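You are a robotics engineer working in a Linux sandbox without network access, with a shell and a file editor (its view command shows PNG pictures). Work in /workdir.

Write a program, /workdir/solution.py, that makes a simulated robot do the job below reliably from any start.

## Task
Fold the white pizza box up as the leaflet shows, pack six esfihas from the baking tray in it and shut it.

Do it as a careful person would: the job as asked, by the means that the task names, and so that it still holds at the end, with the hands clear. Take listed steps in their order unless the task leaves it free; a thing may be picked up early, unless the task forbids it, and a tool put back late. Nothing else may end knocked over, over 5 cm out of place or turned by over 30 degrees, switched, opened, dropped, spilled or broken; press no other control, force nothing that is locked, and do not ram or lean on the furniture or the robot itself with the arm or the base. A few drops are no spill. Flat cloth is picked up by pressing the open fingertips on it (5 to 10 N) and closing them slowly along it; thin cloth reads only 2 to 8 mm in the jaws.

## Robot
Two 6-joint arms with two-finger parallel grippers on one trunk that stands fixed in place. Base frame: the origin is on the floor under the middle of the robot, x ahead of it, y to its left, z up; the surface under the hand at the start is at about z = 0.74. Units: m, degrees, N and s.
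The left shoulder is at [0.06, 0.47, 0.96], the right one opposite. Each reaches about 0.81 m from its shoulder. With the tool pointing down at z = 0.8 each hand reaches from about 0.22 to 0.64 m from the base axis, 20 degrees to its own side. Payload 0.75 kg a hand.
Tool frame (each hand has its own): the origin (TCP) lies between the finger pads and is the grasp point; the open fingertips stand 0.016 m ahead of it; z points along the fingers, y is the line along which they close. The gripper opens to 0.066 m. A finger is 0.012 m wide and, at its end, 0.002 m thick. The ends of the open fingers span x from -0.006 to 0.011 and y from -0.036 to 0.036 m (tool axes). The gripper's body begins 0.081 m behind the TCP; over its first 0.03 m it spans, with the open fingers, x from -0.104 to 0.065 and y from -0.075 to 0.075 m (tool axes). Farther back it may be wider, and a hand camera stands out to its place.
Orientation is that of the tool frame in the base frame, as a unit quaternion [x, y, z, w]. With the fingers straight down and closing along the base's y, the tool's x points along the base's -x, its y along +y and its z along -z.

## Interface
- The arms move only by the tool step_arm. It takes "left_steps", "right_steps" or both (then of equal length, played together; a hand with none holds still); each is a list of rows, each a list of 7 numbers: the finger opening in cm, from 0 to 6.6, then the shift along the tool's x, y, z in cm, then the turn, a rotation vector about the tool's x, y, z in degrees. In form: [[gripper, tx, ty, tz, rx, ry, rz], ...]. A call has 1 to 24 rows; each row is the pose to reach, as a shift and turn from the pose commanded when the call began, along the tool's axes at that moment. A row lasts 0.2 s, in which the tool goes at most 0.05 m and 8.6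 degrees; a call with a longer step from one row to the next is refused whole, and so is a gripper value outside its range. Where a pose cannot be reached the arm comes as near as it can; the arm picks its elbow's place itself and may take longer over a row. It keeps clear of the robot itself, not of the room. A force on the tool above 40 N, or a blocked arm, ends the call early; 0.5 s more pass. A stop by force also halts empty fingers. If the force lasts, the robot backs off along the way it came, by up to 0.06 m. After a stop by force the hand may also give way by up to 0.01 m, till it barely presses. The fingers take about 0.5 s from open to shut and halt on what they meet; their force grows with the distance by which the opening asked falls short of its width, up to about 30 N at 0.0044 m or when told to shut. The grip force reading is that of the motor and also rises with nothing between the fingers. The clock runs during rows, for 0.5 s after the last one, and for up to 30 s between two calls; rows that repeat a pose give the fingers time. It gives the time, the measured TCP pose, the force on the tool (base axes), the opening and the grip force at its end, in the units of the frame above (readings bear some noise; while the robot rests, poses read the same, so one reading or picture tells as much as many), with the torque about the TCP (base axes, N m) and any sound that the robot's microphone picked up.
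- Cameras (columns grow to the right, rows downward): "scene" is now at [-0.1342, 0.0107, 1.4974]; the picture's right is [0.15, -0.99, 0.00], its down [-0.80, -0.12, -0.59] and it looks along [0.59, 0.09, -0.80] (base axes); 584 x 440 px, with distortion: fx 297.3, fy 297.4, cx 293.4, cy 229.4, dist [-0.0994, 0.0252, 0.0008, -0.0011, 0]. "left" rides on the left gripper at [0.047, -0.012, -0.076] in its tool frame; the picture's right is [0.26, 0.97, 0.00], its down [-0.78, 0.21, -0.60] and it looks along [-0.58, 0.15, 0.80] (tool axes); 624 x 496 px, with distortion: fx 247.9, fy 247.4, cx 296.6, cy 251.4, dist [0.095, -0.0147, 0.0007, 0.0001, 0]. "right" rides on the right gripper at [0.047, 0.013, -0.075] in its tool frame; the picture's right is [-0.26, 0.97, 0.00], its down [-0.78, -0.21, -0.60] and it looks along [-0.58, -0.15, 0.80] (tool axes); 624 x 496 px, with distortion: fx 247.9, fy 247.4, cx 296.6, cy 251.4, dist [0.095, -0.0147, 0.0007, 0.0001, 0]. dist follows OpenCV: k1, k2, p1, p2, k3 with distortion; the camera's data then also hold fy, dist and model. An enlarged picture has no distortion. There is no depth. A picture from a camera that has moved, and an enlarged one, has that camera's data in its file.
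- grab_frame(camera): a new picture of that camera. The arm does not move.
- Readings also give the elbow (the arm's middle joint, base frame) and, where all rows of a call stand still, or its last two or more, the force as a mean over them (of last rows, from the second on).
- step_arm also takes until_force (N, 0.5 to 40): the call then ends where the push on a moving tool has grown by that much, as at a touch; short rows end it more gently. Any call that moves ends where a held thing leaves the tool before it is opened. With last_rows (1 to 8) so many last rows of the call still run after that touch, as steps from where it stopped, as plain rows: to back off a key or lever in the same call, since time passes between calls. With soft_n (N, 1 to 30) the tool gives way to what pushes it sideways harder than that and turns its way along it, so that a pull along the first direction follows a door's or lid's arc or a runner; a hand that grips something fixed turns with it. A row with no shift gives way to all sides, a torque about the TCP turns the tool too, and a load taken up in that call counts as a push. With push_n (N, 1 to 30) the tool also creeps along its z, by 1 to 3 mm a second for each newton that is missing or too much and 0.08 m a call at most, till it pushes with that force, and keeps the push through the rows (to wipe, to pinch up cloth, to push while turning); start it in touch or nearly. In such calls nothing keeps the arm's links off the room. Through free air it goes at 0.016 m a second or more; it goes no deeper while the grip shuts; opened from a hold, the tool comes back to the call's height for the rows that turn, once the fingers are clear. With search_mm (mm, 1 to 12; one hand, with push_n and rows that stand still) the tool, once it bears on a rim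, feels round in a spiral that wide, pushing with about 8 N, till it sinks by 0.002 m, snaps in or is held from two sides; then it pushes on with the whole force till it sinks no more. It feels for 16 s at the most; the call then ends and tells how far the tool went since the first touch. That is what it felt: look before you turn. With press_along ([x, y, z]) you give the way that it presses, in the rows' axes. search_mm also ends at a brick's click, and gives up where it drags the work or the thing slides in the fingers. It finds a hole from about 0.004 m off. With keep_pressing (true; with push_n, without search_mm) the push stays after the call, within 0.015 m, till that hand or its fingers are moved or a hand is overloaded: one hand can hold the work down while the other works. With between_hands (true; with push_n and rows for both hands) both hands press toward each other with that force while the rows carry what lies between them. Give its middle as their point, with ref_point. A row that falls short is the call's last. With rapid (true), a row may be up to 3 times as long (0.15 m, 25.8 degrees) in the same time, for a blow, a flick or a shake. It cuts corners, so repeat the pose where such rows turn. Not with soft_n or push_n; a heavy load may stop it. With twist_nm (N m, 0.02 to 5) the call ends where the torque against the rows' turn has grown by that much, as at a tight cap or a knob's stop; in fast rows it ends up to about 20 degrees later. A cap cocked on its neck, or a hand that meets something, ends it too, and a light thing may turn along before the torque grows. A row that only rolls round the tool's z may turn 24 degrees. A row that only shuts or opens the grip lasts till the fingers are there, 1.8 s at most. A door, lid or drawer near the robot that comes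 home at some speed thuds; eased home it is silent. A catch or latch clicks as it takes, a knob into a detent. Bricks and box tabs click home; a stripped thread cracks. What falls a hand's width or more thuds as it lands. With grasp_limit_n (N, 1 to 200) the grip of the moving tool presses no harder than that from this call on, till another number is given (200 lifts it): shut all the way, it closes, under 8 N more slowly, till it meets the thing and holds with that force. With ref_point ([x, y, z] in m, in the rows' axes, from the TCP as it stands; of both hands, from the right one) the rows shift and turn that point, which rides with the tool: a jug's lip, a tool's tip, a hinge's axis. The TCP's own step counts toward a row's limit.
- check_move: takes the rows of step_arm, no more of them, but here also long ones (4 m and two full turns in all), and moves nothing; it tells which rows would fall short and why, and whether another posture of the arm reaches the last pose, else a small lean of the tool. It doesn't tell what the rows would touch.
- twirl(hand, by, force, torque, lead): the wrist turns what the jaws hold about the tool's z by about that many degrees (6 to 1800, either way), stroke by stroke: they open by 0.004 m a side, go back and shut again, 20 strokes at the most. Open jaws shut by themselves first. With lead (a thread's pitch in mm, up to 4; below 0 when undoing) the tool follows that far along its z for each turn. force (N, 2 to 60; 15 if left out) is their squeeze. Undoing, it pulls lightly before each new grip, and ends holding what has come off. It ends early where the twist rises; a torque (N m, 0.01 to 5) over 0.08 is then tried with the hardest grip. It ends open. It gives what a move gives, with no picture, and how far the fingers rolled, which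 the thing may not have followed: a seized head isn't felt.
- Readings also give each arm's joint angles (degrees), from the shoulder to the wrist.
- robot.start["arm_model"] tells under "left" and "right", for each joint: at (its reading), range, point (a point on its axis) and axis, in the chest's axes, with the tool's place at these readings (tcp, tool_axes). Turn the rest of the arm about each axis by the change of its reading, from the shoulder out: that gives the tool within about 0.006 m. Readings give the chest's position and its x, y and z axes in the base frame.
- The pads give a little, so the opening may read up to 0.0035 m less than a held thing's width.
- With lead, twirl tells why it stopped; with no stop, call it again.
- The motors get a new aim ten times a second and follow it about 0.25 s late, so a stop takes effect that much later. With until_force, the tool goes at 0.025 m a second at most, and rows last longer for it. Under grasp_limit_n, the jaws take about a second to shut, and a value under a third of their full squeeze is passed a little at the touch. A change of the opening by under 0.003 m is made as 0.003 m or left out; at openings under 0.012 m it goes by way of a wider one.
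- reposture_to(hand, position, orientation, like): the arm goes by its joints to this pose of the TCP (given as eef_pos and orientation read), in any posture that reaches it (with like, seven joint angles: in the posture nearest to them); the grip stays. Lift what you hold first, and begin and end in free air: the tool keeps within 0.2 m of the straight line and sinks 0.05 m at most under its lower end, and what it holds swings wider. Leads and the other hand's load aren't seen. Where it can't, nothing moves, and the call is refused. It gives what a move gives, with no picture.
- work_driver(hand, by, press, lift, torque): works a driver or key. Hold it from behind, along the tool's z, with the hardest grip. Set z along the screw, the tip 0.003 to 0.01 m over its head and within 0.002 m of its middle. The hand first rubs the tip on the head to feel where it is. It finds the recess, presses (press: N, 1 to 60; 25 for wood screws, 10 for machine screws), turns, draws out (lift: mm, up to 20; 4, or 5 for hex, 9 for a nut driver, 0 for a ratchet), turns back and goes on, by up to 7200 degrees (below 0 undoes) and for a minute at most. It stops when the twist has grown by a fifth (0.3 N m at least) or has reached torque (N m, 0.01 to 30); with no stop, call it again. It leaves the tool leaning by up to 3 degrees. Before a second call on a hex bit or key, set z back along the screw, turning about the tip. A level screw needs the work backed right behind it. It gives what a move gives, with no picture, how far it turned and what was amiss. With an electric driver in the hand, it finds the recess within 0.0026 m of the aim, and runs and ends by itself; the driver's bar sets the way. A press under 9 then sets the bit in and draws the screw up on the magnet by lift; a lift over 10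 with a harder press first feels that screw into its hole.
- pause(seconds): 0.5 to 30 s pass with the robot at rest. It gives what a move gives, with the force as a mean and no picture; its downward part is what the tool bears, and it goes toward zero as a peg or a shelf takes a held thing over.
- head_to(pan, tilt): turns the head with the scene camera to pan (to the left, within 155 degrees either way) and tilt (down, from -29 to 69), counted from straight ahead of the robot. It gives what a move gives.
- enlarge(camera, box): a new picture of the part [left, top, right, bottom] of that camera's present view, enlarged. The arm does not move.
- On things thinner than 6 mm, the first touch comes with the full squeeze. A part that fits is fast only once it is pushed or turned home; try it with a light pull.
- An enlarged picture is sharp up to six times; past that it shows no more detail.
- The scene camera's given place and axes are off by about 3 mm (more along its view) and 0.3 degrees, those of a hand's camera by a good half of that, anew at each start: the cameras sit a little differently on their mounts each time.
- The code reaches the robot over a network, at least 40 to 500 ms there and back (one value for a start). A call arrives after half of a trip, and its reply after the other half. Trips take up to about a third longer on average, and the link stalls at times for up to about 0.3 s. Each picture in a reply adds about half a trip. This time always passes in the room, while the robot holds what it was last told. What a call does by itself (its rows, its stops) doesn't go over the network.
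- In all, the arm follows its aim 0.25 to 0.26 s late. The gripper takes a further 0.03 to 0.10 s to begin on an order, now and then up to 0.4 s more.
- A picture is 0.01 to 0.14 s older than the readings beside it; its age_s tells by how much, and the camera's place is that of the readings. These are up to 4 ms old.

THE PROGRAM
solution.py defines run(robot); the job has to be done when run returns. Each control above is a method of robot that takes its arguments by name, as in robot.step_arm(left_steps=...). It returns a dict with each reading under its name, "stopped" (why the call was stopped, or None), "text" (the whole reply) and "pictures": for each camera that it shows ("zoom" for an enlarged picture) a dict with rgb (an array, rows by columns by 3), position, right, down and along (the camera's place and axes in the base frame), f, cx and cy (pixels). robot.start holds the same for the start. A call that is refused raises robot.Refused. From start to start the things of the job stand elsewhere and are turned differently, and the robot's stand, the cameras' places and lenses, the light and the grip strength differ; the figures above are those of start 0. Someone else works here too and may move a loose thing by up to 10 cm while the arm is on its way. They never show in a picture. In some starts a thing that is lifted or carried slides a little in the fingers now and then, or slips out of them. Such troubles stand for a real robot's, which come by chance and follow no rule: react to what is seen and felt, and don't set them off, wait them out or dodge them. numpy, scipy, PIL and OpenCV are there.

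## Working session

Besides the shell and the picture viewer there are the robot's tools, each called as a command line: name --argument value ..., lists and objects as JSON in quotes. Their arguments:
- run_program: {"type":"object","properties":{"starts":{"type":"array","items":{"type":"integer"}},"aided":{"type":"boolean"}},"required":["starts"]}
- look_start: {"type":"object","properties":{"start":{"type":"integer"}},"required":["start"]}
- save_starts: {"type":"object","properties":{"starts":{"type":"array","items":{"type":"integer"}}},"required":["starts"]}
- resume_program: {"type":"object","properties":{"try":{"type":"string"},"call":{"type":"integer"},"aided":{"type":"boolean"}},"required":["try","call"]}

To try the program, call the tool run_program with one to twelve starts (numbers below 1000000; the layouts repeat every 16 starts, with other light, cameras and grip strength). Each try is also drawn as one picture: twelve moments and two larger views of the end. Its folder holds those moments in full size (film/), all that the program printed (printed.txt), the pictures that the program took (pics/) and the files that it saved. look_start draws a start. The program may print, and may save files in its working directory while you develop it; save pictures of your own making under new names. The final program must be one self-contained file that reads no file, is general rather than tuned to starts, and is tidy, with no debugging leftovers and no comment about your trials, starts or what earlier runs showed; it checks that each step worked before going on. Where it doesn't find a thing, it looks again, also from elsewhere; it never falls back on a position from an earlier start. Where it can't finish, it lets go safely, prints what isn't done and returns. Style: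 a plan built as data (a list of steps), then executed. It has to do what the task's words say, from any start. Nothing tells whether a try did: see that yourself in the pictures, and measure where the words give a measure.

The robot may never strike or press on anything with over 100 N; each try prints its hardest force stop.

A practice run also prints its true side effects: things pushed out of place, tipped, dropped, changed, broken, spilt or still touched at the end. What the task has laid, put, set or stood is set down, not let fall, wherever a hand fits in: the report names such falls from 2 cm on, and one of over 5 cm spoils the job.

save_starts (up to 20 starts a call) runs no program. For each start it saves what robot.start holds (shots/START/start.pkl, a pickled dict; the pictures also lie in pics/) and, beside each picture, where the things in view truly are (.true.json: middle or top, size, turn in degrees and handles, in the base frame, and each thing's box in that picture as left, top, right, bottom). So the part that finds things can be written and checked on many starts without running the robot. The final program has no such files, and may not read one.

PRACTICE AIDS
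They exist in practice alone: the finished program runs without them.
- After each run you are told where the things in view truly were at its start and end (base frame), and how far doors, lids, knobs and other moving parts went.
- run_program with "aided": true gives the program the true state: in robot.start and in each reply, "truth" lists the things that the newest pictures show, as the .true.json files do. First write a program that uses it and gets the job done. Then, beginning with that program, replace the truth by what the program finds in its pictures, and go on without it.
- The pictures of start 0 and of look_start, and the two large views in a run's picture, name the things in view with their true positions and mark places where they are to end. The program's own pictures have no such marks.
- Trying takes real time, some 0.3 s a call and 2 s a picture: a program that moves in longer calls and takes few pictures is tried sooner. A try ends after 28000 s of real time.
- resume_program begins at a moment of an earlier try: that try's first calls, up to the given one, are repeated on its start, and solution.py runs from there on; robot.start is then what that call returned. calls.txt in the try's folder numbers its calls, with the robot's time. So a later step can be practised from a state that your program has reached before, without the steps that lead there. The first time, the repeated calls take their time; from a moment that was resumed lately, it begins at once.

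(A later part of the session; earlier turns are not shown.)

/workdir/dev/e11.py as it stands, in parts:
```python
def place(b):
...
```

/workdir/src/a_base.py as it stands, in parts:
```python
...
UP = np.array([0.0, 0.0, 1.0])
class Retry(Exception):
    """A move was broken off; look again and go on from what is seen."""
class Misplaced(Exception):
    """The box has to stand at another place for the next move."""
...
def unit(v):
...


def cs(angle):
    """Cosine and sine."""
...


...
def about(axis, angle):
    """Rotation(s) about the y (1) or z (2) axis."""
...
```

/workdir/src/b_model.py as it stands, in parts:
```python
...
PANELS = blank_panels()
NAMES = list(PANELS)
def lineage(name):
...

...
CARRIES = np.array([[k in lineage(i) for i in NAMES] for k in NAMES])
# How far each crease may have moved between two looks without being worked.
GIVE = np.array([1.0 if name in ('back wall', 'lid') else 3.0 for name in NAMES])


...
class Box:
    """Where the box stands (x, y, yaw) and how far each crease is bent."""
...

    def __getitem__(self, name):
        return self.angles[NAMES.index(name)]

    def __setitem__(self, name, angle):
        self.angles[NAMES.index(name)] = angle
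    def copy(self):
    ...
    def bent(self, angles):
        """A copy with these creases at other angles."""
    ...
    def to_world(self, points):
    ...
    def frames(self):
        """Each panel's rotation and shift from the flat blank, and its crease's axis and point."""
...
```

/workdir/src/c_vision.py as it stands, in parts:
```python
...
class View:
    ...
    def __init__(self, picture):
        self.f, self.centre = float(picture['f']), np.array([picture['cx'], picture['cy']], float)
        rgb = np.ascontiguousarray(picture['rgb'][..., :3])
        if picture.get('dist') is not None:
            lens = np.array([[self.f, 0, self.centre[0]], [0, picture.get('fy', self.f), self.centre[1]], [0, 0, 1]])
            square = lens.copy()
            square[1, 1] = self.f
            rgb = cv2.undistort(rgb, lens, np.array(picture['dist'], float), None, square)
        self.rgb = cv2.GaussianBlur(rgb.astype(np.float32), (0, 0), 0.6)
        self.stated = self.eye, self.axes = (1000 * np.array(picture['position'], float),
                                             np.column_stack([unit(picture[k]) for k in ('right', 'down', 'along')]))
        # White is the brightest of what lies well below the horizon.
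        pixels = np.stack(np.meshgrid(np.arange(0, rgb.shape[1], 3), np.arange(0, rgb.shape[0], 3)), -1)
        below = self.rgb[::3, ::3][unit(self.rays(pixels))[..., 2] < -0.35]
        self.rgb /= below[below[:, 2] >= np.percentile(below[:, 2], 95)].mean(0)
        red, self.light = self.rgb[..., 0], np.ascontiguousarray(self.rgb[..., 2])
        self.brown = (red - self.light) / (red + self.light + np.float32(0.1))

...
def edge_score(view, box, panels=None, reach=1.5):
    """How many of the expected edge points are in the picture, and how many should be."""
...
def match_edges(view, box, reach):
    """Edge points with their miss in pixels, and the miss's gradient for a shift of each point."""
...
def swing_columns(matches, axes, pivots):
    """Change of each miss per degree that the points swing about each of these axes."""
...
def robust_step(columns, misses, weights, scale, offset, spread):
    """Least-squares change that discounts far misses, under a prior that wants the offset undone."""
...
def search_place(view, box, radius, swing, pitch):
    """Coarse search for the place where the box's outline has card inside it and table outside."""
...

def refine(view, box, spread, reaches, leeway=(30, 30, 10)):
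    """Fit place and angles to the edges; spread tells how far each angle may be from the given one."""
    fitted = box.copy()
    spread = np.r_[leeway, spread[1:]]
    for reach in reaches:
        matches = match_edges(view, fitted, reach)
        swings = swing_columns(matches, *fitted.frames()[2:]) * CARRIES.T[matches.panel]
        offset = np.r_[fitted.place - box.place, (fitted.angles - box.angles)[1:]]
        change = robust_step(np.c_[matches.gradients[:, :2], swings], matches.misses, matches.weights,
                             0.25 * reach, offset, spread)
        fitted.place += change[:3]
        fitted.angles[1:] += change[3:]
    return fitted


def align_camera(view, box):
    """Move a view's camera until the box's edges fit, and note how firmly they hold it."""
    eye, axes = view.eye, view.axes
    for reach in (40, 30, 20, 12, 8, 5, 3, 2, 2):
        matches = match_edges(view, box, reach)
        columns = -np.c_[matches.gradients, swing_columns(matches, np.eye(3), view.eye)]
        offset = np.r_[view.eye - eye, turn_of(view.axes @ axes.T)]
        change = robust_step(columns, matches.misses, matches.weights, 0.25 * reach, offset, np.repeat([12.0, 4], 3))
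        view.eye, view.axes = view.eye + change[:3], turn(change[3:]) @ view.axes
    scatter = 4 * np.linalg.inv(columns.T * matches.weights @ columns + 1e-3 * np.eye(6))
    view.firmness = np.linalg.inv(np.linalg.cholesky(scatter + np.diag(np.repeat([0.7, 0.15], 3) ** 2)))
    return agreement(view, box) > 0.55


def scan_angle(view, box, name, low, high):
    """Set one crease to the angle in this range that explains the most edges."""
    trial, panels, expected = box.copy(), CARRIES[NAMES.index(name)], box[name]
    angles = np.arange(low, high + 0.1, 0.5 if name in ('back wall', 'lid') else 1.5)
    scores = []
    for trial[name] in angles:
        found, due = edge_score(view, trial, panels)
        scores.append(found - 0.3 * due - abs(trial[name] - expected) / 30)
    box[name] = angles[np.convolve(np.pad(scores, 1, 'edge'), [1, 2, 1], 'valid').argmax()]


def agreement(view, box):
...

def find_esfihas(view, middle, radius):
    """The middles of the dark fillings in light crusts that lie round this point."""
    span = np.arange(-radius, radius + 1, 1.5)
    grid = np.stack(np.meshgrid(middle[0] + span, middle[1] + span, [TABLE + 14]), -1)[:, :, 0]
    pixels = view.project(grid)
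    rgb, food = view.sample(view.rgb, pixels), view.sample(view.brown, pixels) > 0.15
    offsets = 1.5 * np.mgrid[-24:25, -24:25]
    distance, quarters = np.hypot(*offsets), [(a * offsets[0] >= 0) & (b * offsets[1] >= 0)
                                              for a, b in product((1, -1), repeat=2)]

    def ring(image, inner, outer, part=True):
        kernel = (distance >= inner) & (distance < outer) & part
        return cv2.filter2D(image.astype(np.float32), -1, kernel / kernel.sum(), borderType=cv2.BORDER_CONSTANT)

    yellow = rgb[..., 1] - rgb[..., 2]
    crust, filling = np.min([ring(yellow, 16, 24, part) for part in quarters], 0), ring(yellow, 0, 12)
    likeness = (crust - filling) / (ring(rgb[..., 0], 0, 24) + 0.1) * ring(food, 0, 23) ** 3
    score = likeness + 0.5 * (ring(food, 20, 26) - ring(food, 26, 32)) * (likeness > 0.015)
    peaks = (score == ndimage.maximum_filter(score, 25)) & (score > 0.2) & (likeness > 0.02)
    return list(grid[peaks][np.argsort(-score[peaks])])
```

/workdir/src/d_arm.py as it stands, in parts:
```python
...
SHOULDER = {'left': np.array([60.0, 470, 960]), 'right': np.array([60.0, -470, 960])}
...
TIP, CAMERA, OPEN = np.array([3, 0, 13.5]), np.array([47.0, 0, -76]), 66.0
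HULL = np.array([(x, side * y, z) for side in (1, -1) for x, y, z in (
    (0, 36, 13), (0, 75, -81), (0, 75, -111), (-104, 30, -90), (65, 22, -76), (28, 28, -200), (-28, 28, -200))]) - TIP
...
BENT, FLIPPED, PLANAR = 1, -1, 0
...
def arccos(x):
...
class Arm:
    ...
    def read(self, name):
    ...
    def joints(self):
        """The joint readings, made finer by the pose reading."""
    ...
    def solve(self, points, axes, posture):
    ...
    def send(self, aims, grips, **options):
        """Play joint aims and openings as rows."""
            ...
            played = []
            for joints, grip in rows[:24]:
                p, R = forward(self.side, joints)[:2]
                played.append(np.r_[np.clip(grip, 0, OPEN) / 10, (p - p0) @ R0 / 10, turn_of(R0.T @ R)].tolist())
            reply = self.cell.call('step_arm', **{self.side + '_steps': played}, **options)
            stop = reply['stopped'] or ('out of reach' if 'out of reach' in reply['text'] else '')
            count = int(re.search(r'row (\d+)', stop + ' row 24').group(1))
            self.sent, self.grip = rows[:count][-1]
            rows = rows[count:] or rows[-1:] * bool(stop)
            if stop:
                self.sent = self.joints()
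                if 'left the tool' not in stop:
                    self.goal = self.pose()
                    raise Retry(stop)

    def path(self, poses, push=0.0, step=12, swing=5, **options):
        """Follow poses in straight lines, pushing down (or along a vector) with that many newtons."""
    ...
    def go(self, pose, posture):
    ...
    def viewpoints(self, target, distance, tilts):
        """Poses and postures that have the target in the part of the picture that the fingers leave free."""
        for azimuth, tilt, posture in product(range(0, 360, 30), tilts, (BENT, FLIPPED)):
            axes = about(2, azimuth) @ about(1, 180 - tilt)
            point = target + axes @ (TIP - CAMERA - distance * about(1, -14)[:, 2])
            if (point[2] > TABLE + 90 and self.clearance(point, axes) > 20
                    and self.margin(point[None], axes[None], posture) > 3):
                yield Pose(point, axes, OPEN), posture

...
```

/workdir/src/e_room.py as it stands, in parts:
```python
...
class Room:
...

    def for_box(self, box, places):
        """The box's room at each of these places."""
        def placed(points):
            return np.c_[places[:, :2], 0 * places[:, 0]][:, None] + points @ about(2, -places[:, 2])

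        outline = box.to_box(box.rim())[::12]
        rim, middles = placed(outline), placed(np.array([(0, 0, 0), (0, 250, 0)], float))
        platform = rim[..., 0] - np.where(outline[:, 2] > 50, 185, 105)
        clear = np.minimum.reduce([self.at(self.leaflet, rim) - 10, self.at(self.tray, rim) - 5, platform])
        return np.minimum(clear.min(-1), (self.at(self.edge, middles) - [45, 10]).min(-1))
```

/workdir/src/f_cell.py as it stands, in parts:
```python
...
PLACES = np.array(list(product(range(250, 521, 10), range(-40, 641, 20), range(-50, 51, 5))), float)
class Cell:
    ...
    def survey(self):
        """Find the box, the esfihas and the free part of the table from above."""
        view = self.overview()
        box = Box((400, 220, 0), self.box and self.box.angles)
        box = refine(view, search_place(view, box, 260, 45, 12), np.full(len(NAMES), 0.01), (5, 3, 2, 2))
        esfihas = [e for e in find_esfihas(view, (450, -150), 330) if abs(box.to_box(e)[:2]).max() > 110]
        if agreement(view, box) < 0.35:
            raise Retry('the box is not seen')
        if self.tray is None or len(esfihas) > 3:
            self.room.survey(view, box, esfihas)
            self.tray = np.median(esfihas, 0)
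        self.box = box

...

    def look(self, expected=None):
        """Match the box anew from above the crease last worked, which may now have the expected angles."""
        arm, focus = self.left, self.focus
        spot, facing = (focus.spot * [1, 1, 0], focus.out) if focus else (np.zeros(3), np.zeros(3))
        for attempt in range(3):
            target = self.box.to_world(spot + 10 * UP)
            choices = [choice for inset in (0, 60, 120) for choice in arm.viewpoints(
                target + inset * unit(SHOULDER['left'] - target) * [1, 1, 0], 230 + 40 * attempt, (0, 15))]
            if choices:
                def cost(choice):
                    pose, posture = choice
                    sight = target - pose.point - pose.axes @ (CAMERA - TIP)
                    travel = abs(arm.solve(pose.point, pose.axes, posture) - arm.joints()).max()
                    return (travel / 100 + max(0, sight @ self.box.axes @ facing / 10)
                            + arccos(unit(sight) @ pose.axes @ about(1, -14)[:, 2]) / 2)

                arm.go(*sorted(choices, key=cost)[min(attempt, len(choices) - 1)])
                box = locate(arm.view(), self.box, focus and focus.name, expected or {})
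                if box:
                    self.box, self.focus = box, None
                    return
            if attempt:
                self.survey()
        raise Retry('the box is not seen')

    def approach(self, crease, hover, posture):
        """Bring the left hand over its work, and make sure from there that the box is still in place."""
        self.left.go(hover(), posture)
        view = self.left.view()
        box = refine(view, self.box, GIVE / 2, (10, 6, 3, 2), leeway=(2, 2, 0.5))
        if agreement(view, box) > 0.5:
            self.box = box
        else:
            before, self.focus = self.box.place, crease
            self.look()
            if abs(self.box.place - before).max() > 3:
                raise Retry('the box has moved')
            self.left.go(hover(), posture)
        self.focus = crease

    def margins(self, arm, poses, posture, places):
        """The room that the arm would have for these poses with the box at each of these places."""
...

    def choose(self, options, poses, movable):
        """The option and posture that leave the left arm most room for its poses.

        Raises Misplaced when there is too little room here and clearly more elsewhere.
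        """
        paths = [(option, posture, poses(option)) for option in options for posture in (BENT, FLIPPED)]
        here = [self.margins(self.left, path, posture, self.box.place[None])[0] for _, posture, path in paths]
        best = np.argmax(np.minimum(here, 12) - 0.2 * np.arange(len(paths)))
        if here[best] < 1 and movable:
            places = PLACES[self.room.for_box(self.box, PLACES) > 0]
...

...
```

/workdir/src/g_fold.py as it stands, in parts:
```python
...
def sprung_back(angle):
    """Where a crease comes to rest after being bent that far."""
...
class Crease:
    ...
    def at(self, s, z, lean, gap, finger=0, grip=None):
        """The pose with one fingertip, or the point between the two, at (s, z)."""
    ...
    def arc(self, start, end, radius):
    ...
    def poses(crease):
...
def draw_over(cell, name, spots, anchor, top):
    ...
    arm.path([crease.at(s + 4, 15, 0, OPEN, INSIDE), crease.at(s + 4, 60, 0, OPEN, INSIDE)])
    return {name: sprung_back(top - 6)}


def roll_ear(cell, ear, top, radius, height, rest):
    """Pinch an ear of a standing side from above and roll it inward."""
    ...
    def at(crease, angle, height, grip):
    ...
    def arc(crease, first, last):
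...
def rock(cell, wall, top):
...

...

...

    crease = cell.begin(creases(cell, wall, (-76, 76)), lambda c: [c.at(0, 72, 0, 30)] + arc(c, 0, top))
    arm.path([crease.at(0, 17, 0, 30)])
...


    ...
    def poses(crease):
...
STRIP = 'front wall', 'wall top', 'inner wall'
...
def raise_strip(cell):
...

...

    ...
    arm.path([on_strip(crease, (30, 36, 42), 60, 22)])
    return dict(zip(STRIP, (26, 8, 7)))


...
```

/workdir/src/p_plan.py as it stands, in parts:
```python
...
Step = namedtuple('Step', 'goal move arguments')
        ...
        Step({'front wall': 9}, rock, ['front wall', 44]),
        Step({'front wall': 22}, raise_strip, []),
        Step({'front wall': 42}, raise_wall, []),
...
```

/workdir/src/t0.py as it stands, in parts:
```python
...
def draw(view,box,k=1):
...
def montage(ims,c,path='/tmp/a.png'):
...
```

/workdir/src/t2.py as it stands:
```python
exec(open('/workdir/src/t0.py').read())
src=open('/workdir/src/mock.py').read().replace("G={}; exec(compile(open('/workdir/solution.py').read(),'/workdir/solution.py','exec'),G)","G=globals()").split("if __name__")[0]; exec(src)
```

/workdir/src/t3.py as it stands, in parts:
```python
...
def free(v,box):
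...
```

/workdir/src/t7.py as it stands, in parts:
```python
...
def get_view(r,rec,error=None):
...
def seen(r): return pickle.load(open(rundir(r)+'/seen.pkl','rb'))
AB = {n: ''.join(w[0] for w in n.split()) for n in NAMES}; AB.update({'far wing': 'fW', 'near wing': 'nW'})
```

```bash
cd /workdir; grep -h "^up\|^loose\|^deep\|^bit\|^out\|raiseA\|raiseB\|pitchF" runs/03[6-9]*/printed.txt runs/04[0-4]*/printed.txt | cut -c1-260 | head -60; grep -n "def pitch" -A16 dev/piv.py | cut -c1-300; grep -n "def chain" -A6 dev/piv.py
```

```text
bit l @ -1 -169 36 e -0 2 1 / 1 0 -0 F 1 -6 -4 M 0.05 -0.10 0.04 g 2.3 14.0N iw=9 wt=8 fw=21 rfe=76 lfe=76 rs=75 ls=70 rbe=76 box 311 357 742 -9.0  
up 65 l @ -0 -152 57 e -0 0 -0 / 0 -0 0 F 3 -5 -2 M 0.22 0.01 0.10 g 2.6 14.1N iw=14 wt=14 fw=31 rfe=76 lfe=76 rs=75 ls=70 rbe=76 box 312 360 744 -9.0 1 
up 90 l @ 0 -123 70 e 0 1 -1 / 0 -0 -0 F 4 -5 -2 M 0.28 0.01 -0.02 g 3.3 16.1N iw=20 wt=20 fw=38 rfe=76 lfe=76 rs=75 ls=70 rbe=76 box 315 373 746 -10.0 2 
up 112 l @ -1 -96 73 e -1 1 -0 / 0 -0 -1 F 4 -3 -3 M 0.23 0.14 -0.08 g 3.3 16.1N iw=23 wt=23 fw=56 rfe=77 lfe=76 rs=74 ls=70 rbe=76 box 316 378 743 -10.0 1 
MARK raiseA clock 442.9
up l @ -1 -110 65 e -0 2 -1 / 0 -0 -0 F 4 -2 -3 M 0.23 0.06 -0.11 g 3.0 15.9N iw=29 wt=28 fw=38 rfe=76 lfe=76 rs=75 ls=70 rbe=76 box 320 378 747 -11.0 3 
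loose l @ 0 -171 39 e -1 -0 1 / 0 0 0 F -3 6 2 M -0.14 -0.03 0.08 g 18.2 0.3N iw=11 wt=11 fw=17 rfe=76 lfe=76 rs=75 ls=70 rbe=76 box 310 359 742 -10.0  
MARK raiseA clock 442.4
deep l @ -1 -142 7 e -1 -3 4 / -0 0 -0 F -0 -10 10 M 0.10 0.16 0.01 g 16.8 0.2N wt=11 iw=11 fw=16 rfe=76 lfe=76 rs=75 ls=70 rbe=76 box 310 360 742 -10.0  
bit l @ -1 -127 18 e -0 1 -2 / 0 0 -0 F 2 -4 -3 M 0.05 0.01 0.15 g 3.3 20.8N wt=9 iw=10 fw=32 rfe=76 lfe=76 rs=75 ls=70 rbe=76 box 312 369 742 -10.0 1 
out l @ -0 -153 62 e 0 1 1 / -0 -0 0 F 0 0 -5 M -0.06 -0.14 0.03 g 14.5 0.1N iw=8 wt=8 fw=40 rfe=76 lfe=77 rs=72 ls=68 rbe=76 box 312 366 744 -10.0 1 
MARK raiseB clock 457.1
up l @ 1 -101 76 e 1 2 -1 / 0 -0 -0 F 4 -3 -3 M 0.17 0.06 -0.07 g 2.0 21.1N iw=18 wt=16 fw=59 rfe=78 lfe=77 rs=72 ls=68 rbe=76 box 320 391 745 -11.0 2 
upright l @ -4 -56 41 e -3 2 -2 / 0 1 0 F -4 4 0 M -0.05 -0.03 -0.05 g 41.9 0.0N iw=14 wt=15 fw=47 rfe=76 lfe=77 rs=72 ls=68 rbe=75 box 328 442 742 -11.0  
deep l @ -1 -142 7 e -1 -3 4 / -0 0 -0 F -0 -9 10 M 0.12 0.15 0.03 g 17.2 0.1N wt=11 iw=11 fw=16 rfe=76 lfe=76 rs=75 ls=70 lbe=76 box 310 360 742 -10.0  
bit l @ -1 -127 19 e -1 1 -1 / -0 0 -0 F 2 -5 -4 M 0.07 0.05 0.10 g 3.3 21.5N wt=9 iw=10 fw=32 rfe=76 lfe=76 rs=75 ls=70 lbe=76 box 312 368 743 -10.0 1 
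out l @ 1 -143 65 e 1 -0 1 / -0 0 0 F 0 1 -4 M -0.03 -0.08 -0.01 g 16.2 0.4N iw=8 wt=8 fw=49 rfe=76 lfe=77 rs=72 ls=68 lbe=76 box 310 365 743 -10.0 1 
MARK raiseB clock 457.0
upright l @ 2 -61 50 e 2 -4 5 / -0 -0 -0 F -7 3 22 M -0.44 0.24 -0.05 g 38.9 0.0N iw=23 wt=41 fw=104 rfe=140 lfe=140 rs=68 ls=68 rbe=76 box 314 372 741 -11.0  
upright l @ 7 -68 50 e 6 -6 11 / -1 -2 0 F -8 6 34 M -0.30 0.37 -0.03 g 23.4 0.1N iw=42 wt=46 fw=94 rfe=119 lfe=126 rs=81 ls=80 rbe=76 box 319 357 741 -9.0  
MARK pitchF clock 482.2
up l @ -0 -110 66 e -0 2 -0 / 0 -0 -0 F 5 -4 -2 M 0.29 0.04 0.00 g 2.6 21.4N iw=21 wt=22 fw=56 rfe=80 lfe=81 rs=78 ls=80 rbe=76 box 325 367 743 -10.0 1 
loose l @ 2 -167 37 e -1 0 -1 / 0 0 0 F -5 6 1 M -0.16 -0.05 0.07 g 18.2 0.0N iw=7 wt=8 fw=26 rfe=76 lfe=76 rs=78 ls=80 rbe=76 box 318 355 742 -9.0  
MARK raiseA clock 512.7
deep l @ -1 -135 8 e -1 1 1 / 0 0 0 F 1 -1 2 M 0.05 0.15 0.04 g 18.2 0.0N wt=8 fw=26 iw=7 lfe=76 rfe=76 ls=80 rs=78 lbe=75 box 318 355 742 -9.0  
bit l @ -1 -128 17 e -1 -0 -3 / -0 0 -0 F 2 -7 -5 M 0.12 -0.03 0.22 g 2.3 20.8N wt=6 fw=40 iw=5 lfe=76 rfe=75 ls=80 rs=78 rbe=76 box 319 356 742 -9.0  
out l @ -0 -142 65 e -0 0 1 / -0 0 0 F 1 1 -5 M -0.06 -0.08 0.02 g 19.1 0.5N iw=5 wt=5 fw=52 rfe=80 lfe=79 rs=73 ls=72 rbe=76 box 319 358 742 -9.0  
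MARK raiseB clock 526.1
upright l @ 5 -65 48 e 5 -3 9 / -1 -1 0 F -8 6 28 M -0.29 0.31 0.00 g 23.8 0.0N iw=36 wt=56 fw=92 rfe=117 lfe=118 rs=84 ls=84 rbe=76 box 325 350 741 -8.0  
deep l @ -1 -135 9 e -0 1 1 / 0 0 -0 F -0 -1 2 M 0.10 0.11 0.03 g 18.2 0.1N wt=8 fw=26 iw=6 rfe=75 lfe=76 ls=80 lbe=75 box 316 356 742 -8.0  
bit l @ -1 -128 17 e -1 -1 -3 / -0 0 0 F 2 -6 -5 M 0.11 -0.03 0.14 g 2.3 21.5N wt=6 fw=40 iw=5 rfe=75 lfe=76 ls=80 lbe=75 box 316 357 742 -9.0  
out l @ -1 -143 65 e -1 -0 1 / -0 0 -0 F 0 1 -4 M -0.07 -0.03 -0.03 g 19.1 0.3N iw=4 wt=5 fw=50 rfe=77 lfe=77 ls=78 lbe=75 box 317 359 743 -9.0 1 
MARK raiseB clock 527.0
upright l @ 2 -69 39 e 2 0 -0 / -0 -0 0 F -2 3 6 M -0.09 0.00 -0.05 g 24.1 0.1N iw=51 wt=70 fw=82 rfe=89 lfe=89 rs=88 ls=88 rbe=75 box 320 364 742 -9.0  
86:def pitch(b,su,sv,top,press=8,rho=30):
87-    L=b.L; f=Fold(b,(101.5-rho+5)*su,106.5*sv,(0,sv)).pick(L,0,range(0,-top-5,-10))
88-    def at(l,g,r=15): c,s=cs(l); return f.at(-3.5*c-r*s,1.5+r*c-3.5*s,l,g)
89-    L.go(*f.at(0,72,0,30)); L.path([f.at(0,17,0,30)]); L.path([at(0,0)]); L.path([at(0,0,11)],force=(0,0,-press))
90-    for l in(top/2,top):
91-        l0=np.degrees(np.arcsin(L.goal[1][:,2]@f.out)); L.path([at(x,0,11) for x in np.linspace(l0,-l,4)[1:]],force=(0,0,-press)); L.show('pitch %d'%l)
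92-    L.path([at(x,0,11) for x in np.linspace(-top,0,6)[1:]],force=(0,0,-3)); L.path([at(0,20,14)]); L.path([f.at(0,75,0,20)]); b.sync(); L.show('off')
93-def strip(b,d=(10,1,1)):
94-    """hinge points and end of the front strip as (s outward from its root, z)"""
95-    a=np.cumsum([angle(b,n,x) for n,x in zip(('front wall','wall top','inner wall'),d)]); P=[np.array([0,1.5])]
96-    for l,t in zip((42.8,7.3,38.9),a): P.append(P[-1]+l*np.array(cs(t)))
97-    return np.array(P),a
98-def curl1(b,lean=-48,top=52,press=6,share=0.4):
99-    L=b.L; f=Fold(b,0,-156.6,(0,-1)).pick(L,5,range(lean,top+8,10)); P,a=strip(b); se,ze=P[3][0]-50.1,P[3][1]-1.5; sb=se-(ze-1)*np.tan(np.radians(-lean))
100-    L.go(*f.at(se+14,50,lean,34,1)); L.path([f.at(se+10,8,lean,34,1)]); L.settle(); L.path([f.at(se,1.5,lean,34,1),f.at(sb,1.5,lean,34,1)],step=0.006)
101-    r=39-min(28,(ze-1)/cs(lean)[0])
102-    def at(l,r,g=3,gc=0): c,s=cs(90+l); c2,s2=cs((90+l)*share); return f.at(r*c+7.3*(c2-1),3+r*s+7.3*s2,l,g,0,gc)
108:def chain(f,a,r,lean=None,g=3,gc=0,dz=0):
109-    """fingers on the inner wall, r from its hinge, with the strip at absolute angles a"""
110-    P=np.array([0,1.5+dz])+42.8*np.array(cs(a[0]))+7.3*np.array(cs(a[1]))+r*np.array(cs(a[2]))
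111-    return f.at(*P,a[2]-90 if lean is None else lean,g,0,gc)
112-def raise1(b,lean=-48,r=16):
113-    L=b.L; f=Fold(b,0,-106.5,(0,-1)); P,a=strip(b); se,ze=P[3][0],P[3][1]-1.5
114-    def make(o): f.sg=o; return [f.at(se,2,lean,34,1)[:2]]+[chain(f,(min(76,t-20),t-30,t),28)[:2] for t in range(40,165,10)]
```

```bash
cd /workdir/src; cat >> t7.py <<'E'
def tbox(rec):
    b=Box(rec['est'][0],rec['est'][1]).bent(rec['true'][1]); b.place=rec['true'][0].copy(); return b
def errs(b,rec,tol=3.5):
    return ' '.join('%s %.0f/%.0f'%(AB[n],b[n],rec['true'][1][n]) for n in NAMES if n in rec['true'][2] and n!='base' and abs(b[n]-rec['true'][1][n])>(2 if n in('lid','back wall') else tol))
def show(items,path='/tmp/a.png',c=4,truth=True):
    ims=[]
    for r,pic in items:
        rec=[x for x in seen(r) if x['pic']==pic][-1]; v=get_view(r,rec); b=Box(*rec['est']); t=refine(v,tbox(rec),np.full(len(NAMES),.01),(5,3,2))
        for box,tag in ((b,'est'),(t,'true'))[:1+truth]:
            im=draw(v,box); cv2.putText(im,'%s %d %s %.2f %s'%(r[4:],pic,tag,agreement(v,box),errs(box,rec)),(5,18),0,.55,(255,255,0),2); ims.append(im)
    montage(ims,c,path)
E
python - <<'E'
exec(open('/workdir/src/t7.py').read())
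show([('084_start6',11),('084_start6',15),('084_start10',13),('084_start12',19),('084_start6',51),('084_start6',53)])
E
```

```text
(no output)
```

View /tmp/a.png

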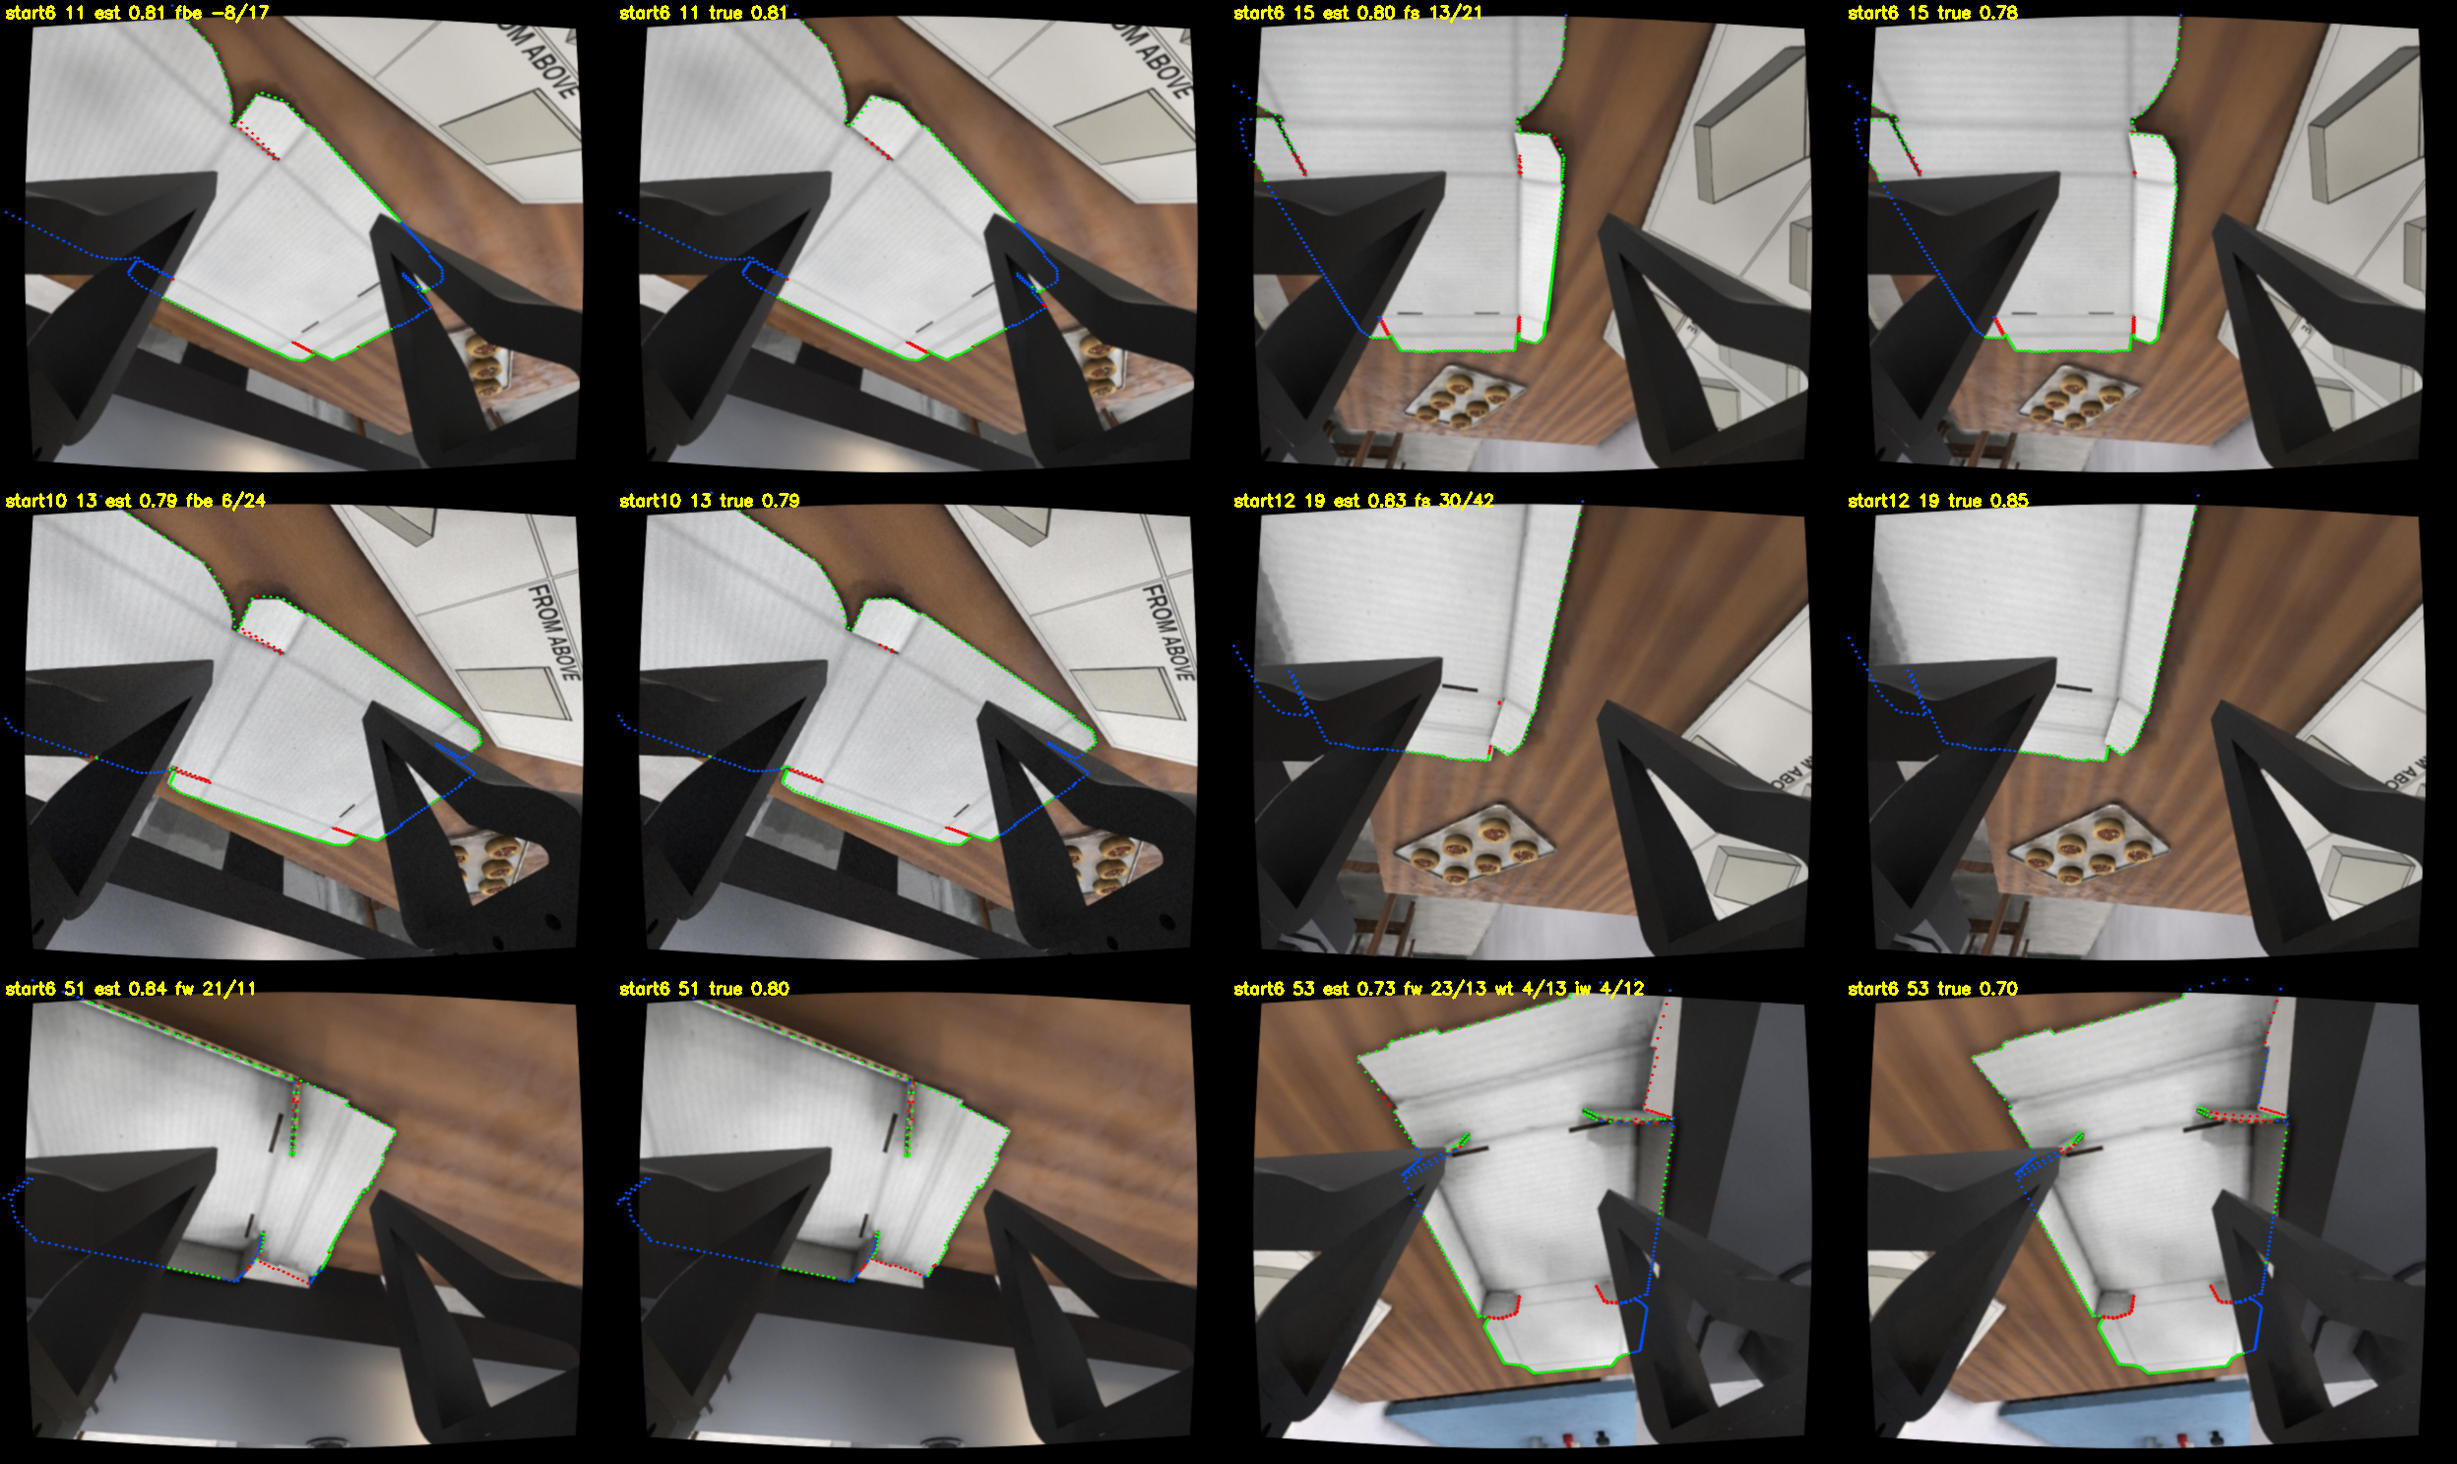

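```bash
cd /workdir/src; python - <<'E'
import re
s=open('c_vision.py').read()
a=s.index("def refine("); b=s.index("def align_camera")
s=s[:a]+'''def refine(views, box, spread, reaches, leeway=(30, 30, 10)):
    """Fit place and angles to the edges, and let each camera shift a little.

    The spread tells how far each angle may be from the given one, the leeway the same for the place.
    """
    fitted, count = box.copy(), len(NAMES) + 2
    spread = np.r_[leeway, spread[1:], np.ones(3 * len(views))]
    for reach in reaches:
        parts = []
        for view, own in zip(views, np.eye(len(views))):
            matches = match_edges(view, fitted, reach)
            swings = swing_columns(matches, *fitted.frames()[2:]) * CARRIES.T[matches.panel]
            parts.append((np.c_[matches.gradients[:, :2], swings, -np.kron(own, matches.gradients)],
                          matches.misses, matches.weights))
        offset = np.concatenate([fitted.place - box.place, (fitted.angles - box.angles)[1:]]
                                + [view.shift for view in views])
        change = robust_step(*map(np.concatenate, zip(*parts)), 0.25 * reach, offset, spread)
        fitted.place += change[:3]
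        fitted.angles[1:] += change[3:count]
        for view, shift in zip(views, change[count:].reshape(-1, 3)):
            view.eye, view.shift = view.eye + shift, view.shift + shift
    return fitted


'''+s[b:]
s=s.replace("return agreement(view, box) > 0.55","return agreement([view], box) > 0.55")
a=s.index("def scan_angle("); b=s.index("def find_esfihas")
s=s[:a]+'''def scan_angle(views, box, name, span):
    """Set one crease to the angle within this span that explains the most edges."""
    trial, panels, expected = box.copy(), CARRIES[NAMES.index(name)], box[name]
    angles = np.arange(max(-12, expected - span), min(126, expected + span), 0.5 if name in LONG else 1.5)
    scores = []
    for trial[name] in angles:
        found, due = np.sum([edge_score(view, trial, panels) for view in views], 0)
        scores.append(found - 0.3 * due - abs(trial[name] - expected) / 30)
    box[name] = angles[np.convolve(np.pad(scores, 1, 'edge'), [1, 2, 1], 'valid').argmax()]


def agreement(views, box):
    found, due = np.sum([edge_score(view, box, reach=2) for view in views], 0)
    return found / (due + 10)


def locate(views, box, worked, expected):
    """Match the box to pictures, after a crease has been worked and may now have the expected angles."""
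    best = (0, None)
    guesses = [box.bent(expected)] + [box] * bool(expected)
    loose = [name for name in NAMES if worked in lineage(name)[:1 if worked in LONG else 3] or name in expected]
    spread = np.where(np.isin(NAMES, loose), 3 * GIVE, GIVE)
    for radius, swing, pitch in ((25, 6, 5), (130, 30, 10)):
        for guess in guesses:
            trial = refine(views, search_place(views[0], guess, radius, swing, pitch), spread, (8, 5, 3))
            for span in (120, 12) if loose else ():
                for name in loose:
                    scan_angle(views, trial, name, span)
                trial = refine(views, trial, FIXED, (5, 3))
            trial = refine(views, trial.bent({n: guess[n] for n in NAMES if n not in loose}), spread, (5, 3, 2, 2))
            best = max(best, (agreement(views, trial), trial), key=lambda pair: pair[0])
        if best[0] > 0.6:
            break
    return best[1] if best[0] > 0.45 else None


'''+s[b:]
s=s.replace("        # White is the brightest","        self.shift = np.zeros(3)\n        # White is the brightest")
open('c_vision.py','w').write(s)

s=open('b_model.py').read()
s=s.replace('''# How far each crease may have moved between two looks without being worked.
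GIVE = np.array([1.0 if name in ('back wall', 'lid') else 3.0 for name in NAMES])
''','''LONG = 'back wall', 'lid'  # the creases that swing the whole lid
# How far each crease may have moved between two looks without being worked.
GIVE, FIXED = np.where(np.isin(NAMES, LONG), 1.0, 3.0), np.full(len(NAMES), 0.01)
''')
s=s.replace('''    def __getitem__(self, name):
        return self.angles[NAMES.index(name)]
''','''    def __getitem__(self, name):
        """A crease's angle, or the sum of several."""
        return self.angles[NAMES.index(name)] if isinstance(name, str) else sum(self[part] for part in name)
''')
open('b_model.py','w').write(s)

s=open('f_cell.py').read()
s=s.replace("box = refine(view, search_place(view, box, 260, 45, 12), np.full(len(NAMES), 0.01), (5, 3, 2, 2))","box = refine([view], search_place(view, box, 260, 45, 12), FIXED, (5, 3, 2, 2))")
s=s.replace("if agreement(view, box) < 0.35","if agreement([view], box) < 0.35")
s=s.replace("box = refine(view, self.box, GIVE / 2,","box = refine([view], self.box, GIVE / 2,").replace("if agreement(view, box) > 0.5","if agreement([view], box) > 0.5")
a=s.index("    def look(self"); b=s.index("    def approach")
s=s[:a]+'''    def peer(self, arm, target, sight, distance):
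        """A picture from the viewpoint that looks at the target most nearly along this line of sight."""
        def cost(choice):
            pose, posture = choice
            line = unit(target - pose.point - pose.axes @ (CAMERA - TIP))
            travel = abs(arm.solve(pose.point, pose.axes, posture) - arm.joints()).max()
            return travel / 10 + arccos(line @ sight) + arccos(line @ pose.axes @ SIGHT) / 2

        inward = unit((SHOULDER[arm.side] - target) * [1, 1, 0])
        choices = [choice for inset in (0, 60, 120)
                   for choice in arm.viewpoints(target + inset * inward, distance, (-25, -5, 15, 35))]
        if not choices:
            raise Retry('the hand cannot get a view')
        arm.go(*min(choices, key=cost))
        return arm.view()

    def look(self, expected=None):
        """Match the box anew; from two sides if the crease last worked should now have the expected angles."""
        focus = self.focus
        spot, out = (focus.spot * [1, 1, 0], focus.out) if focus else (np.zeros(3), np.array([0.0, -1, 0]))
        for attempt in range(3):
            views = [self.peer(self.left, self.box.to_world(spot + 10 * UP),
                               -cs(slant) @ [UP, self.box.axes @ out], 230 + 40 * attempt)
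                     for slant in ((25, -35) if expected or attempt else (0,))]
            box = locate(views, self.box, focus and (expected or attempt) and focus.name, expected or {})
            if box:
                self.box, self.focus = box, None
                return
            if attempt:
                self.survey()
        raise Retry('the box is not seen')

'''+s[b:]
a=s.index("    def choose(self")
s=s[:a]+'''    def choose(self, options, poses, movable, rises=False):
        """The option and posture that leave the left arm most room for its poses.

        Raises Misplaced when there is too little room here and clearly more elsewhere.
        """
        def rooms(places):
            headroom = self.room.for_box(self.box, places, rises) if rises else np.inf
            return np.minimum([self.margins(self.left, path, posture, places) for _, posture, path in paths], headroom)

        paths = [(option, posture, poses(option)) for option in options for posture in (BENT, FLIPPED)]
        here = rooms(self.box.place[None])[:, 0]
        best = np.argmax(np.minimum(here, 12) - 0.2 * np.arange(len(paths)))
        if here[best] < 1 and movable:
            places = PLACES[self.room.for_box(self.box, PLACES) > 0]
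            there = rooms(places).max(0)
            if there.max() > here[best] + 4 or here[best] < -6:
                raise Misplaced(places, there)
        return paths[best][:2]

    def begin(self, options, poses, movable=True, rises=False):
        """Choose among creases for a move with these poses, and bring the hand to the first pose."""
        crease, posture = self.choose(options, poses, movable, rises)
        self.approach(crease, lambda: poses(crease)[0], posture)
        return crease


'''
open('f_cell.py','w').write(s)

s=open('e_room.py').read()
s=s.replace('''    def for_box(self, box, places):
        """The box's room at each of these places."""''','''    def for_box(self, box, places, rises=False):
        """The box's room at each of these places; what lies low and stays so fits under the robot's platform."""''')
s=s.replace("np.where(outline[:, 2] > 50, 185, 105)","np.where((outline[:, 2] > 50) | rises, 187, 105)")
open('e_room.py','w').write(s)

s=open('d_arm.py').read()
s=s.replace('''            rows = rows[count:] or rows[-1:] * bool(stop)
            if stop:
                self.sent = self.joints()
                if 'left the tool' not in stop:
                    self.goal = self.pose()
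                    raise Retry(stop)
''','''            rows = rows[count:] or rows[-1:] * bool(stop)
            if stop:
                self.sent = self.joints()
                if 'left the tool' in stop:
                    return self.send(*zip(*rows), **options)
                self.goal = self.pose()
                raise Retry(stop)
''')
s=s.replace("HULL = np.array","SIGHT = about(1, -14)[:, 2]  # from the camera, through the part of its picture that the fingers leave free\nHULL = np.array",1)
s=s.replace("distance * about(1, -14)[:, 2])","distance * SIGHT)").replace('"""Poses and postures that have the target in the part of the picture that the fingers leave free."""','"""Poses and postures that have the target in sight."""')
open('d_arm.py','w').write(s)

s=open('g_fold.py').read()
s=s.replace("lambda c: [c.at(0, 72, 0, 30)] + arc(c, 0, top))","lambda c: [c.at(0, 72, 0, 30)] + arc(c, 0, top), rises=True)")
s=s.replace("    return {name: sprung_back(top - 6)}\n\n\ndef roll_ear","    return {name: sprung_back(top - 6), **{ear: -3 for ear in NAMES if PANELS[ear].parent == name}}\n\n\ndef roll_ear")
s=s.replace("return dict(zip(STRIP, (26, 8, 7)))","return dict(zip(STRIP, (20, 10, 10)))")
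open('g_fold.py','w').write(s)
s=open('p_plan.py').read()
s=s.replace("Step({'front wall': 22}, raise_strip","Step({STRIP: 34}, raise_strip")
open('p_plan.py','w').write(s)
s=open('t7.py').read()
s=s.replace("t=refine(v,","t=refine([v],").replace("agreement(v,box)","agreement([v],box)")
open('t7.py','w').write(s)
E
./mk.sh z_debug.py; cat t4.py t4.sh; bash t4.sh 6 8 9 10 11 12 14 2>&1 | cut -c1-400
```

```text
"""Offline planner test: moves succeed, looks give the nominal outcome."""
exec(open('/workdir/src/t2.py').read())
def trial(n):
    r=Robot(n); cell=Cell(r); T=[t for t in truth0(n)['things']]; b=[t for t in T if t['name']=='white pizza box'][0]
    view=View(pickle.load(open('/workdir/over/%d.pkl'%n,'rb'))); cell.box=Box((b['centre'][0]*1000,b['centre'][1]*1000,b['yaw']))
    es=[e for e in find_esfihas(view,(450,-150),330) if abs(cell.box.to_box(e)[:2]).max()>110]; cell.room.survey(view,cell.box,es); cell.tray=np.median(es,0); cell.es=es
    out=[]
    def look(expected=None):
        if not expected: out.append('->(%.0f,%.0f,%.0f)'%tuple(cell.box.place))
        cell.box=cell.box.bent(expected or {}); cell.focus=None
    def approach(crease,hover,posture): cell.left.go(hover(),posture); cell.focus=crease
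    ch=cell.choose
    def choose(o,p,m):
        c,post=ch(o,p,m); len(o)==4 and o[0].name.endswith('side') or out.append('%s%+.0f'%(''.join(w[0] for w in c.name.split()),cell.margins(cell.left,p(c),post,cell.box.place[None])[0])); return c,post
    cell.look=look; cell.approach=approach; cell.choose=choose
    Arm.settle=lambda s:0
    def touch(s,pose,push): s.path([pose]); return 0
    Arm.touch=touch
    try:
        for stage in PLAN: work(cell,stage); out.append('|')
    except GiveUp as e: out.append('GIVEUP %s'%e)
    print(n,b['centre'][:2],b['yaw'],' '.join(out),r.n); return cell
if __name__=='__main__':
    for n in map(int,sys.argv[1:]): trial(n)
cd /workdir/src; a=("$@"); h=$(( (${#a[@]}+1)/2 )); OMP_NUM_THREADS=1 python t4.py "${a[@]:0:h}" > /tmp/o1 2>&1 & OMP_NUM_THREADS=1 python t4.py "${a[@]:h}" > /tmp/o2 2>&1; wait; cat /tmp/o1 /tmp/o2 | uniq -c | sed -E 's/( ->\([^)]*\))\1+/\1*/g' | cut -c5-480
  1 Traceback (most recent call last):
  1   File "/workdir/src/p_plan.py", line 48, in attempt
  1     expected, own = step.move(cell, *step.arguments), True
  1                     ~~~~~~~~~^^^^^^^^^^^^^^^^^^^^^^^
  1   File "/workdir/src/g_fold.py", line 128, in lever_side
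  1     crease = cell.choose(creases(cell, side, spots), poses, True)[0]
  1              ~~~~~~~~~~~^^^^^^^^^^^^^^^^^^^^^^^^^^^^^^^^^^^^^^^^^
  1   File "/workdir/src/t4.py", line 14, in choose
  1     c,post=ch(o,p,m); len(o)==4 and o[0].name.endswith('side') or out.append('%s%+.0f'%(''.join(w[0] for w in c.name.split()),cell.margins(cell.left,p(c),post,cell.box.place[None])[0])); return c,post
  1            ~~^^^^^^^
  1   File "/workdir/src/f_cell.py", line 142, in choose
  1     raise Misplaced(places, there)
  1 Misplaced: (array([[290., -20., -20.],
  1        [290.,   0., -20.],
  1        [290.,   0., -15.],
  1        ...,
  1        [500., 620., -50.],
  1        [510., 620., -50.],
  1        [520., 620., -50.]], shape=(3048, 3)), array([-16.6, -16.6, -16.6, ...,   9.7,   0.6,  -8.4], shape=(3048,)))
  1 
  1 During handling of the above exception, another exception occurred:
  1 
  1 Traceback (most recent call last):
  1   File "/workdir/src/t4.py", line 24, in <module>
  1     for n in map(int,sys.argv[1:]): trial(n)
  1                                     ~~~~~^^^
  1   File "/workdir/src/t4.py", line 20, in trial
  1     for stage in PLAN: work(cell,stage); out.append('|')
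  1                        ~~~~^^^^^^^^^^^^
  1   File "/workdir/src/p_plan.py", line 68, in work
  1     spent[pending[0]] += 3 if attempt(cell, stage.steps[pending[0]]) else 1
  1                               ~~~~~~~^^^^^^^^^^^^^^^^^^^^^^^^^^^^^^^
  1   File "/workdir/src/p_plan.py", line 50, in attempt
  1     expected = move_box(cell, *need.args)
  1   File "/workdir/src/h_move.py", line 59, in move_box
  1     return lift_ear(cell, crease.name, movable=False)
  1   File "/workdir/src/g_fold.py", line 113, in lift_ear
  1     pry(cell, creases(cell, ear, [PANELS[ear].hinge[0]]), edge, 16, 4, (18, 34), bump=3, **options)
  1     ~~~^^^^^^^^^^^^^^^^^^^^^^^^^^^^^^^^^^^^^^^^^^^^^^^^^^^^^^^^^^^^^^^^^^^^^^^^^^^^^^^^^^^^^^^^^^^^
  1   File "/workdir/src/g_fold.py", line 94, in pry
  1     crease = cell.begin(options, lambda c: pry_poses(c, edge, leans[-1]), movable)
  1   File "/workdir/src/f_cell.py", line 147, in begin
  1     crease, posture = self.choose(options, poses, movable, rises)
  1                       ~~~~~~~~~~~^^^^^^^^^^^^^^^^^^^^^^^^^^^^^^^^
  1 TypeError: trial.<locals>.choose() takes 3 positional arguments but 4 were given
  1 Traceback (most recent call last):
  1   File "/workdir/src/t4.py", line 24, in <module>
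  1     for n in map(int,sys.argv[1:]): trial(n)
  1                                     ~~~~~^^^
  1   File "/workdir/src/t4.py", line 20, in trial
  1     for stage in PLAN: work(cell,stage); out.append('|')
  1                        ~~~~^^^^^^^^^^^^
  1   File "/workdir/src/p_plan.py", line 68, in work
  1     spent[pending[0]] += 3 if attempt(cell, stage.steps[pending[0]]) else 1
  1                               ~~~~~~~^^^^^^^^^^^^^^^^^^^^^^^^^^^^^^^
  1   File "/workdir/src/p_plan.py", line 48, in attempt
  1     expected, own = step.move(cell, *step.arguments), True
  1                     ~~~~~~~~~^^^^^^^^^^^^^^^^^^^^^^^
  1   File "/workdir/src/g_fold.py", line 131, in lever_side
  1     return lift_ear(cell, ear)
  1   File "/workdir/src/g_fold.py", line 113, in lift_ear
  1     pry(cell, creases(cell, ear, [PANELS[ear].hinge[0]]), edge, 16, 4, (18, 34), bump=3, **options)
  1     ~~~^^^^^^^^^^^^^^^^^^^^^^^^^^^^^^^^^^^^^^^^^^^^^^^^^^^^^^^^^^^^^^^^^^^^^^^^^^^^^^^^^^^^^^^^^^^^
  1   File "/workdir/src/g_fold.py", line 94, in pry
  1     crease = cell.begin(options, lambda c: pry_poses(c, edge, leans[-1]), movable)
  1   File "/workdir/src/f_cell.py", line 147, in begin
  1     crease, posture = self.choose(options, poses, movable, rises)
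  1                       ~~~~~~~~~~~^^^^^^^^^^^^^^^^^^^^^^^^^^^^^^^^
  1 TypeError: trial.<locals>.choose() takes 3 positional arguments but 4 were given
```

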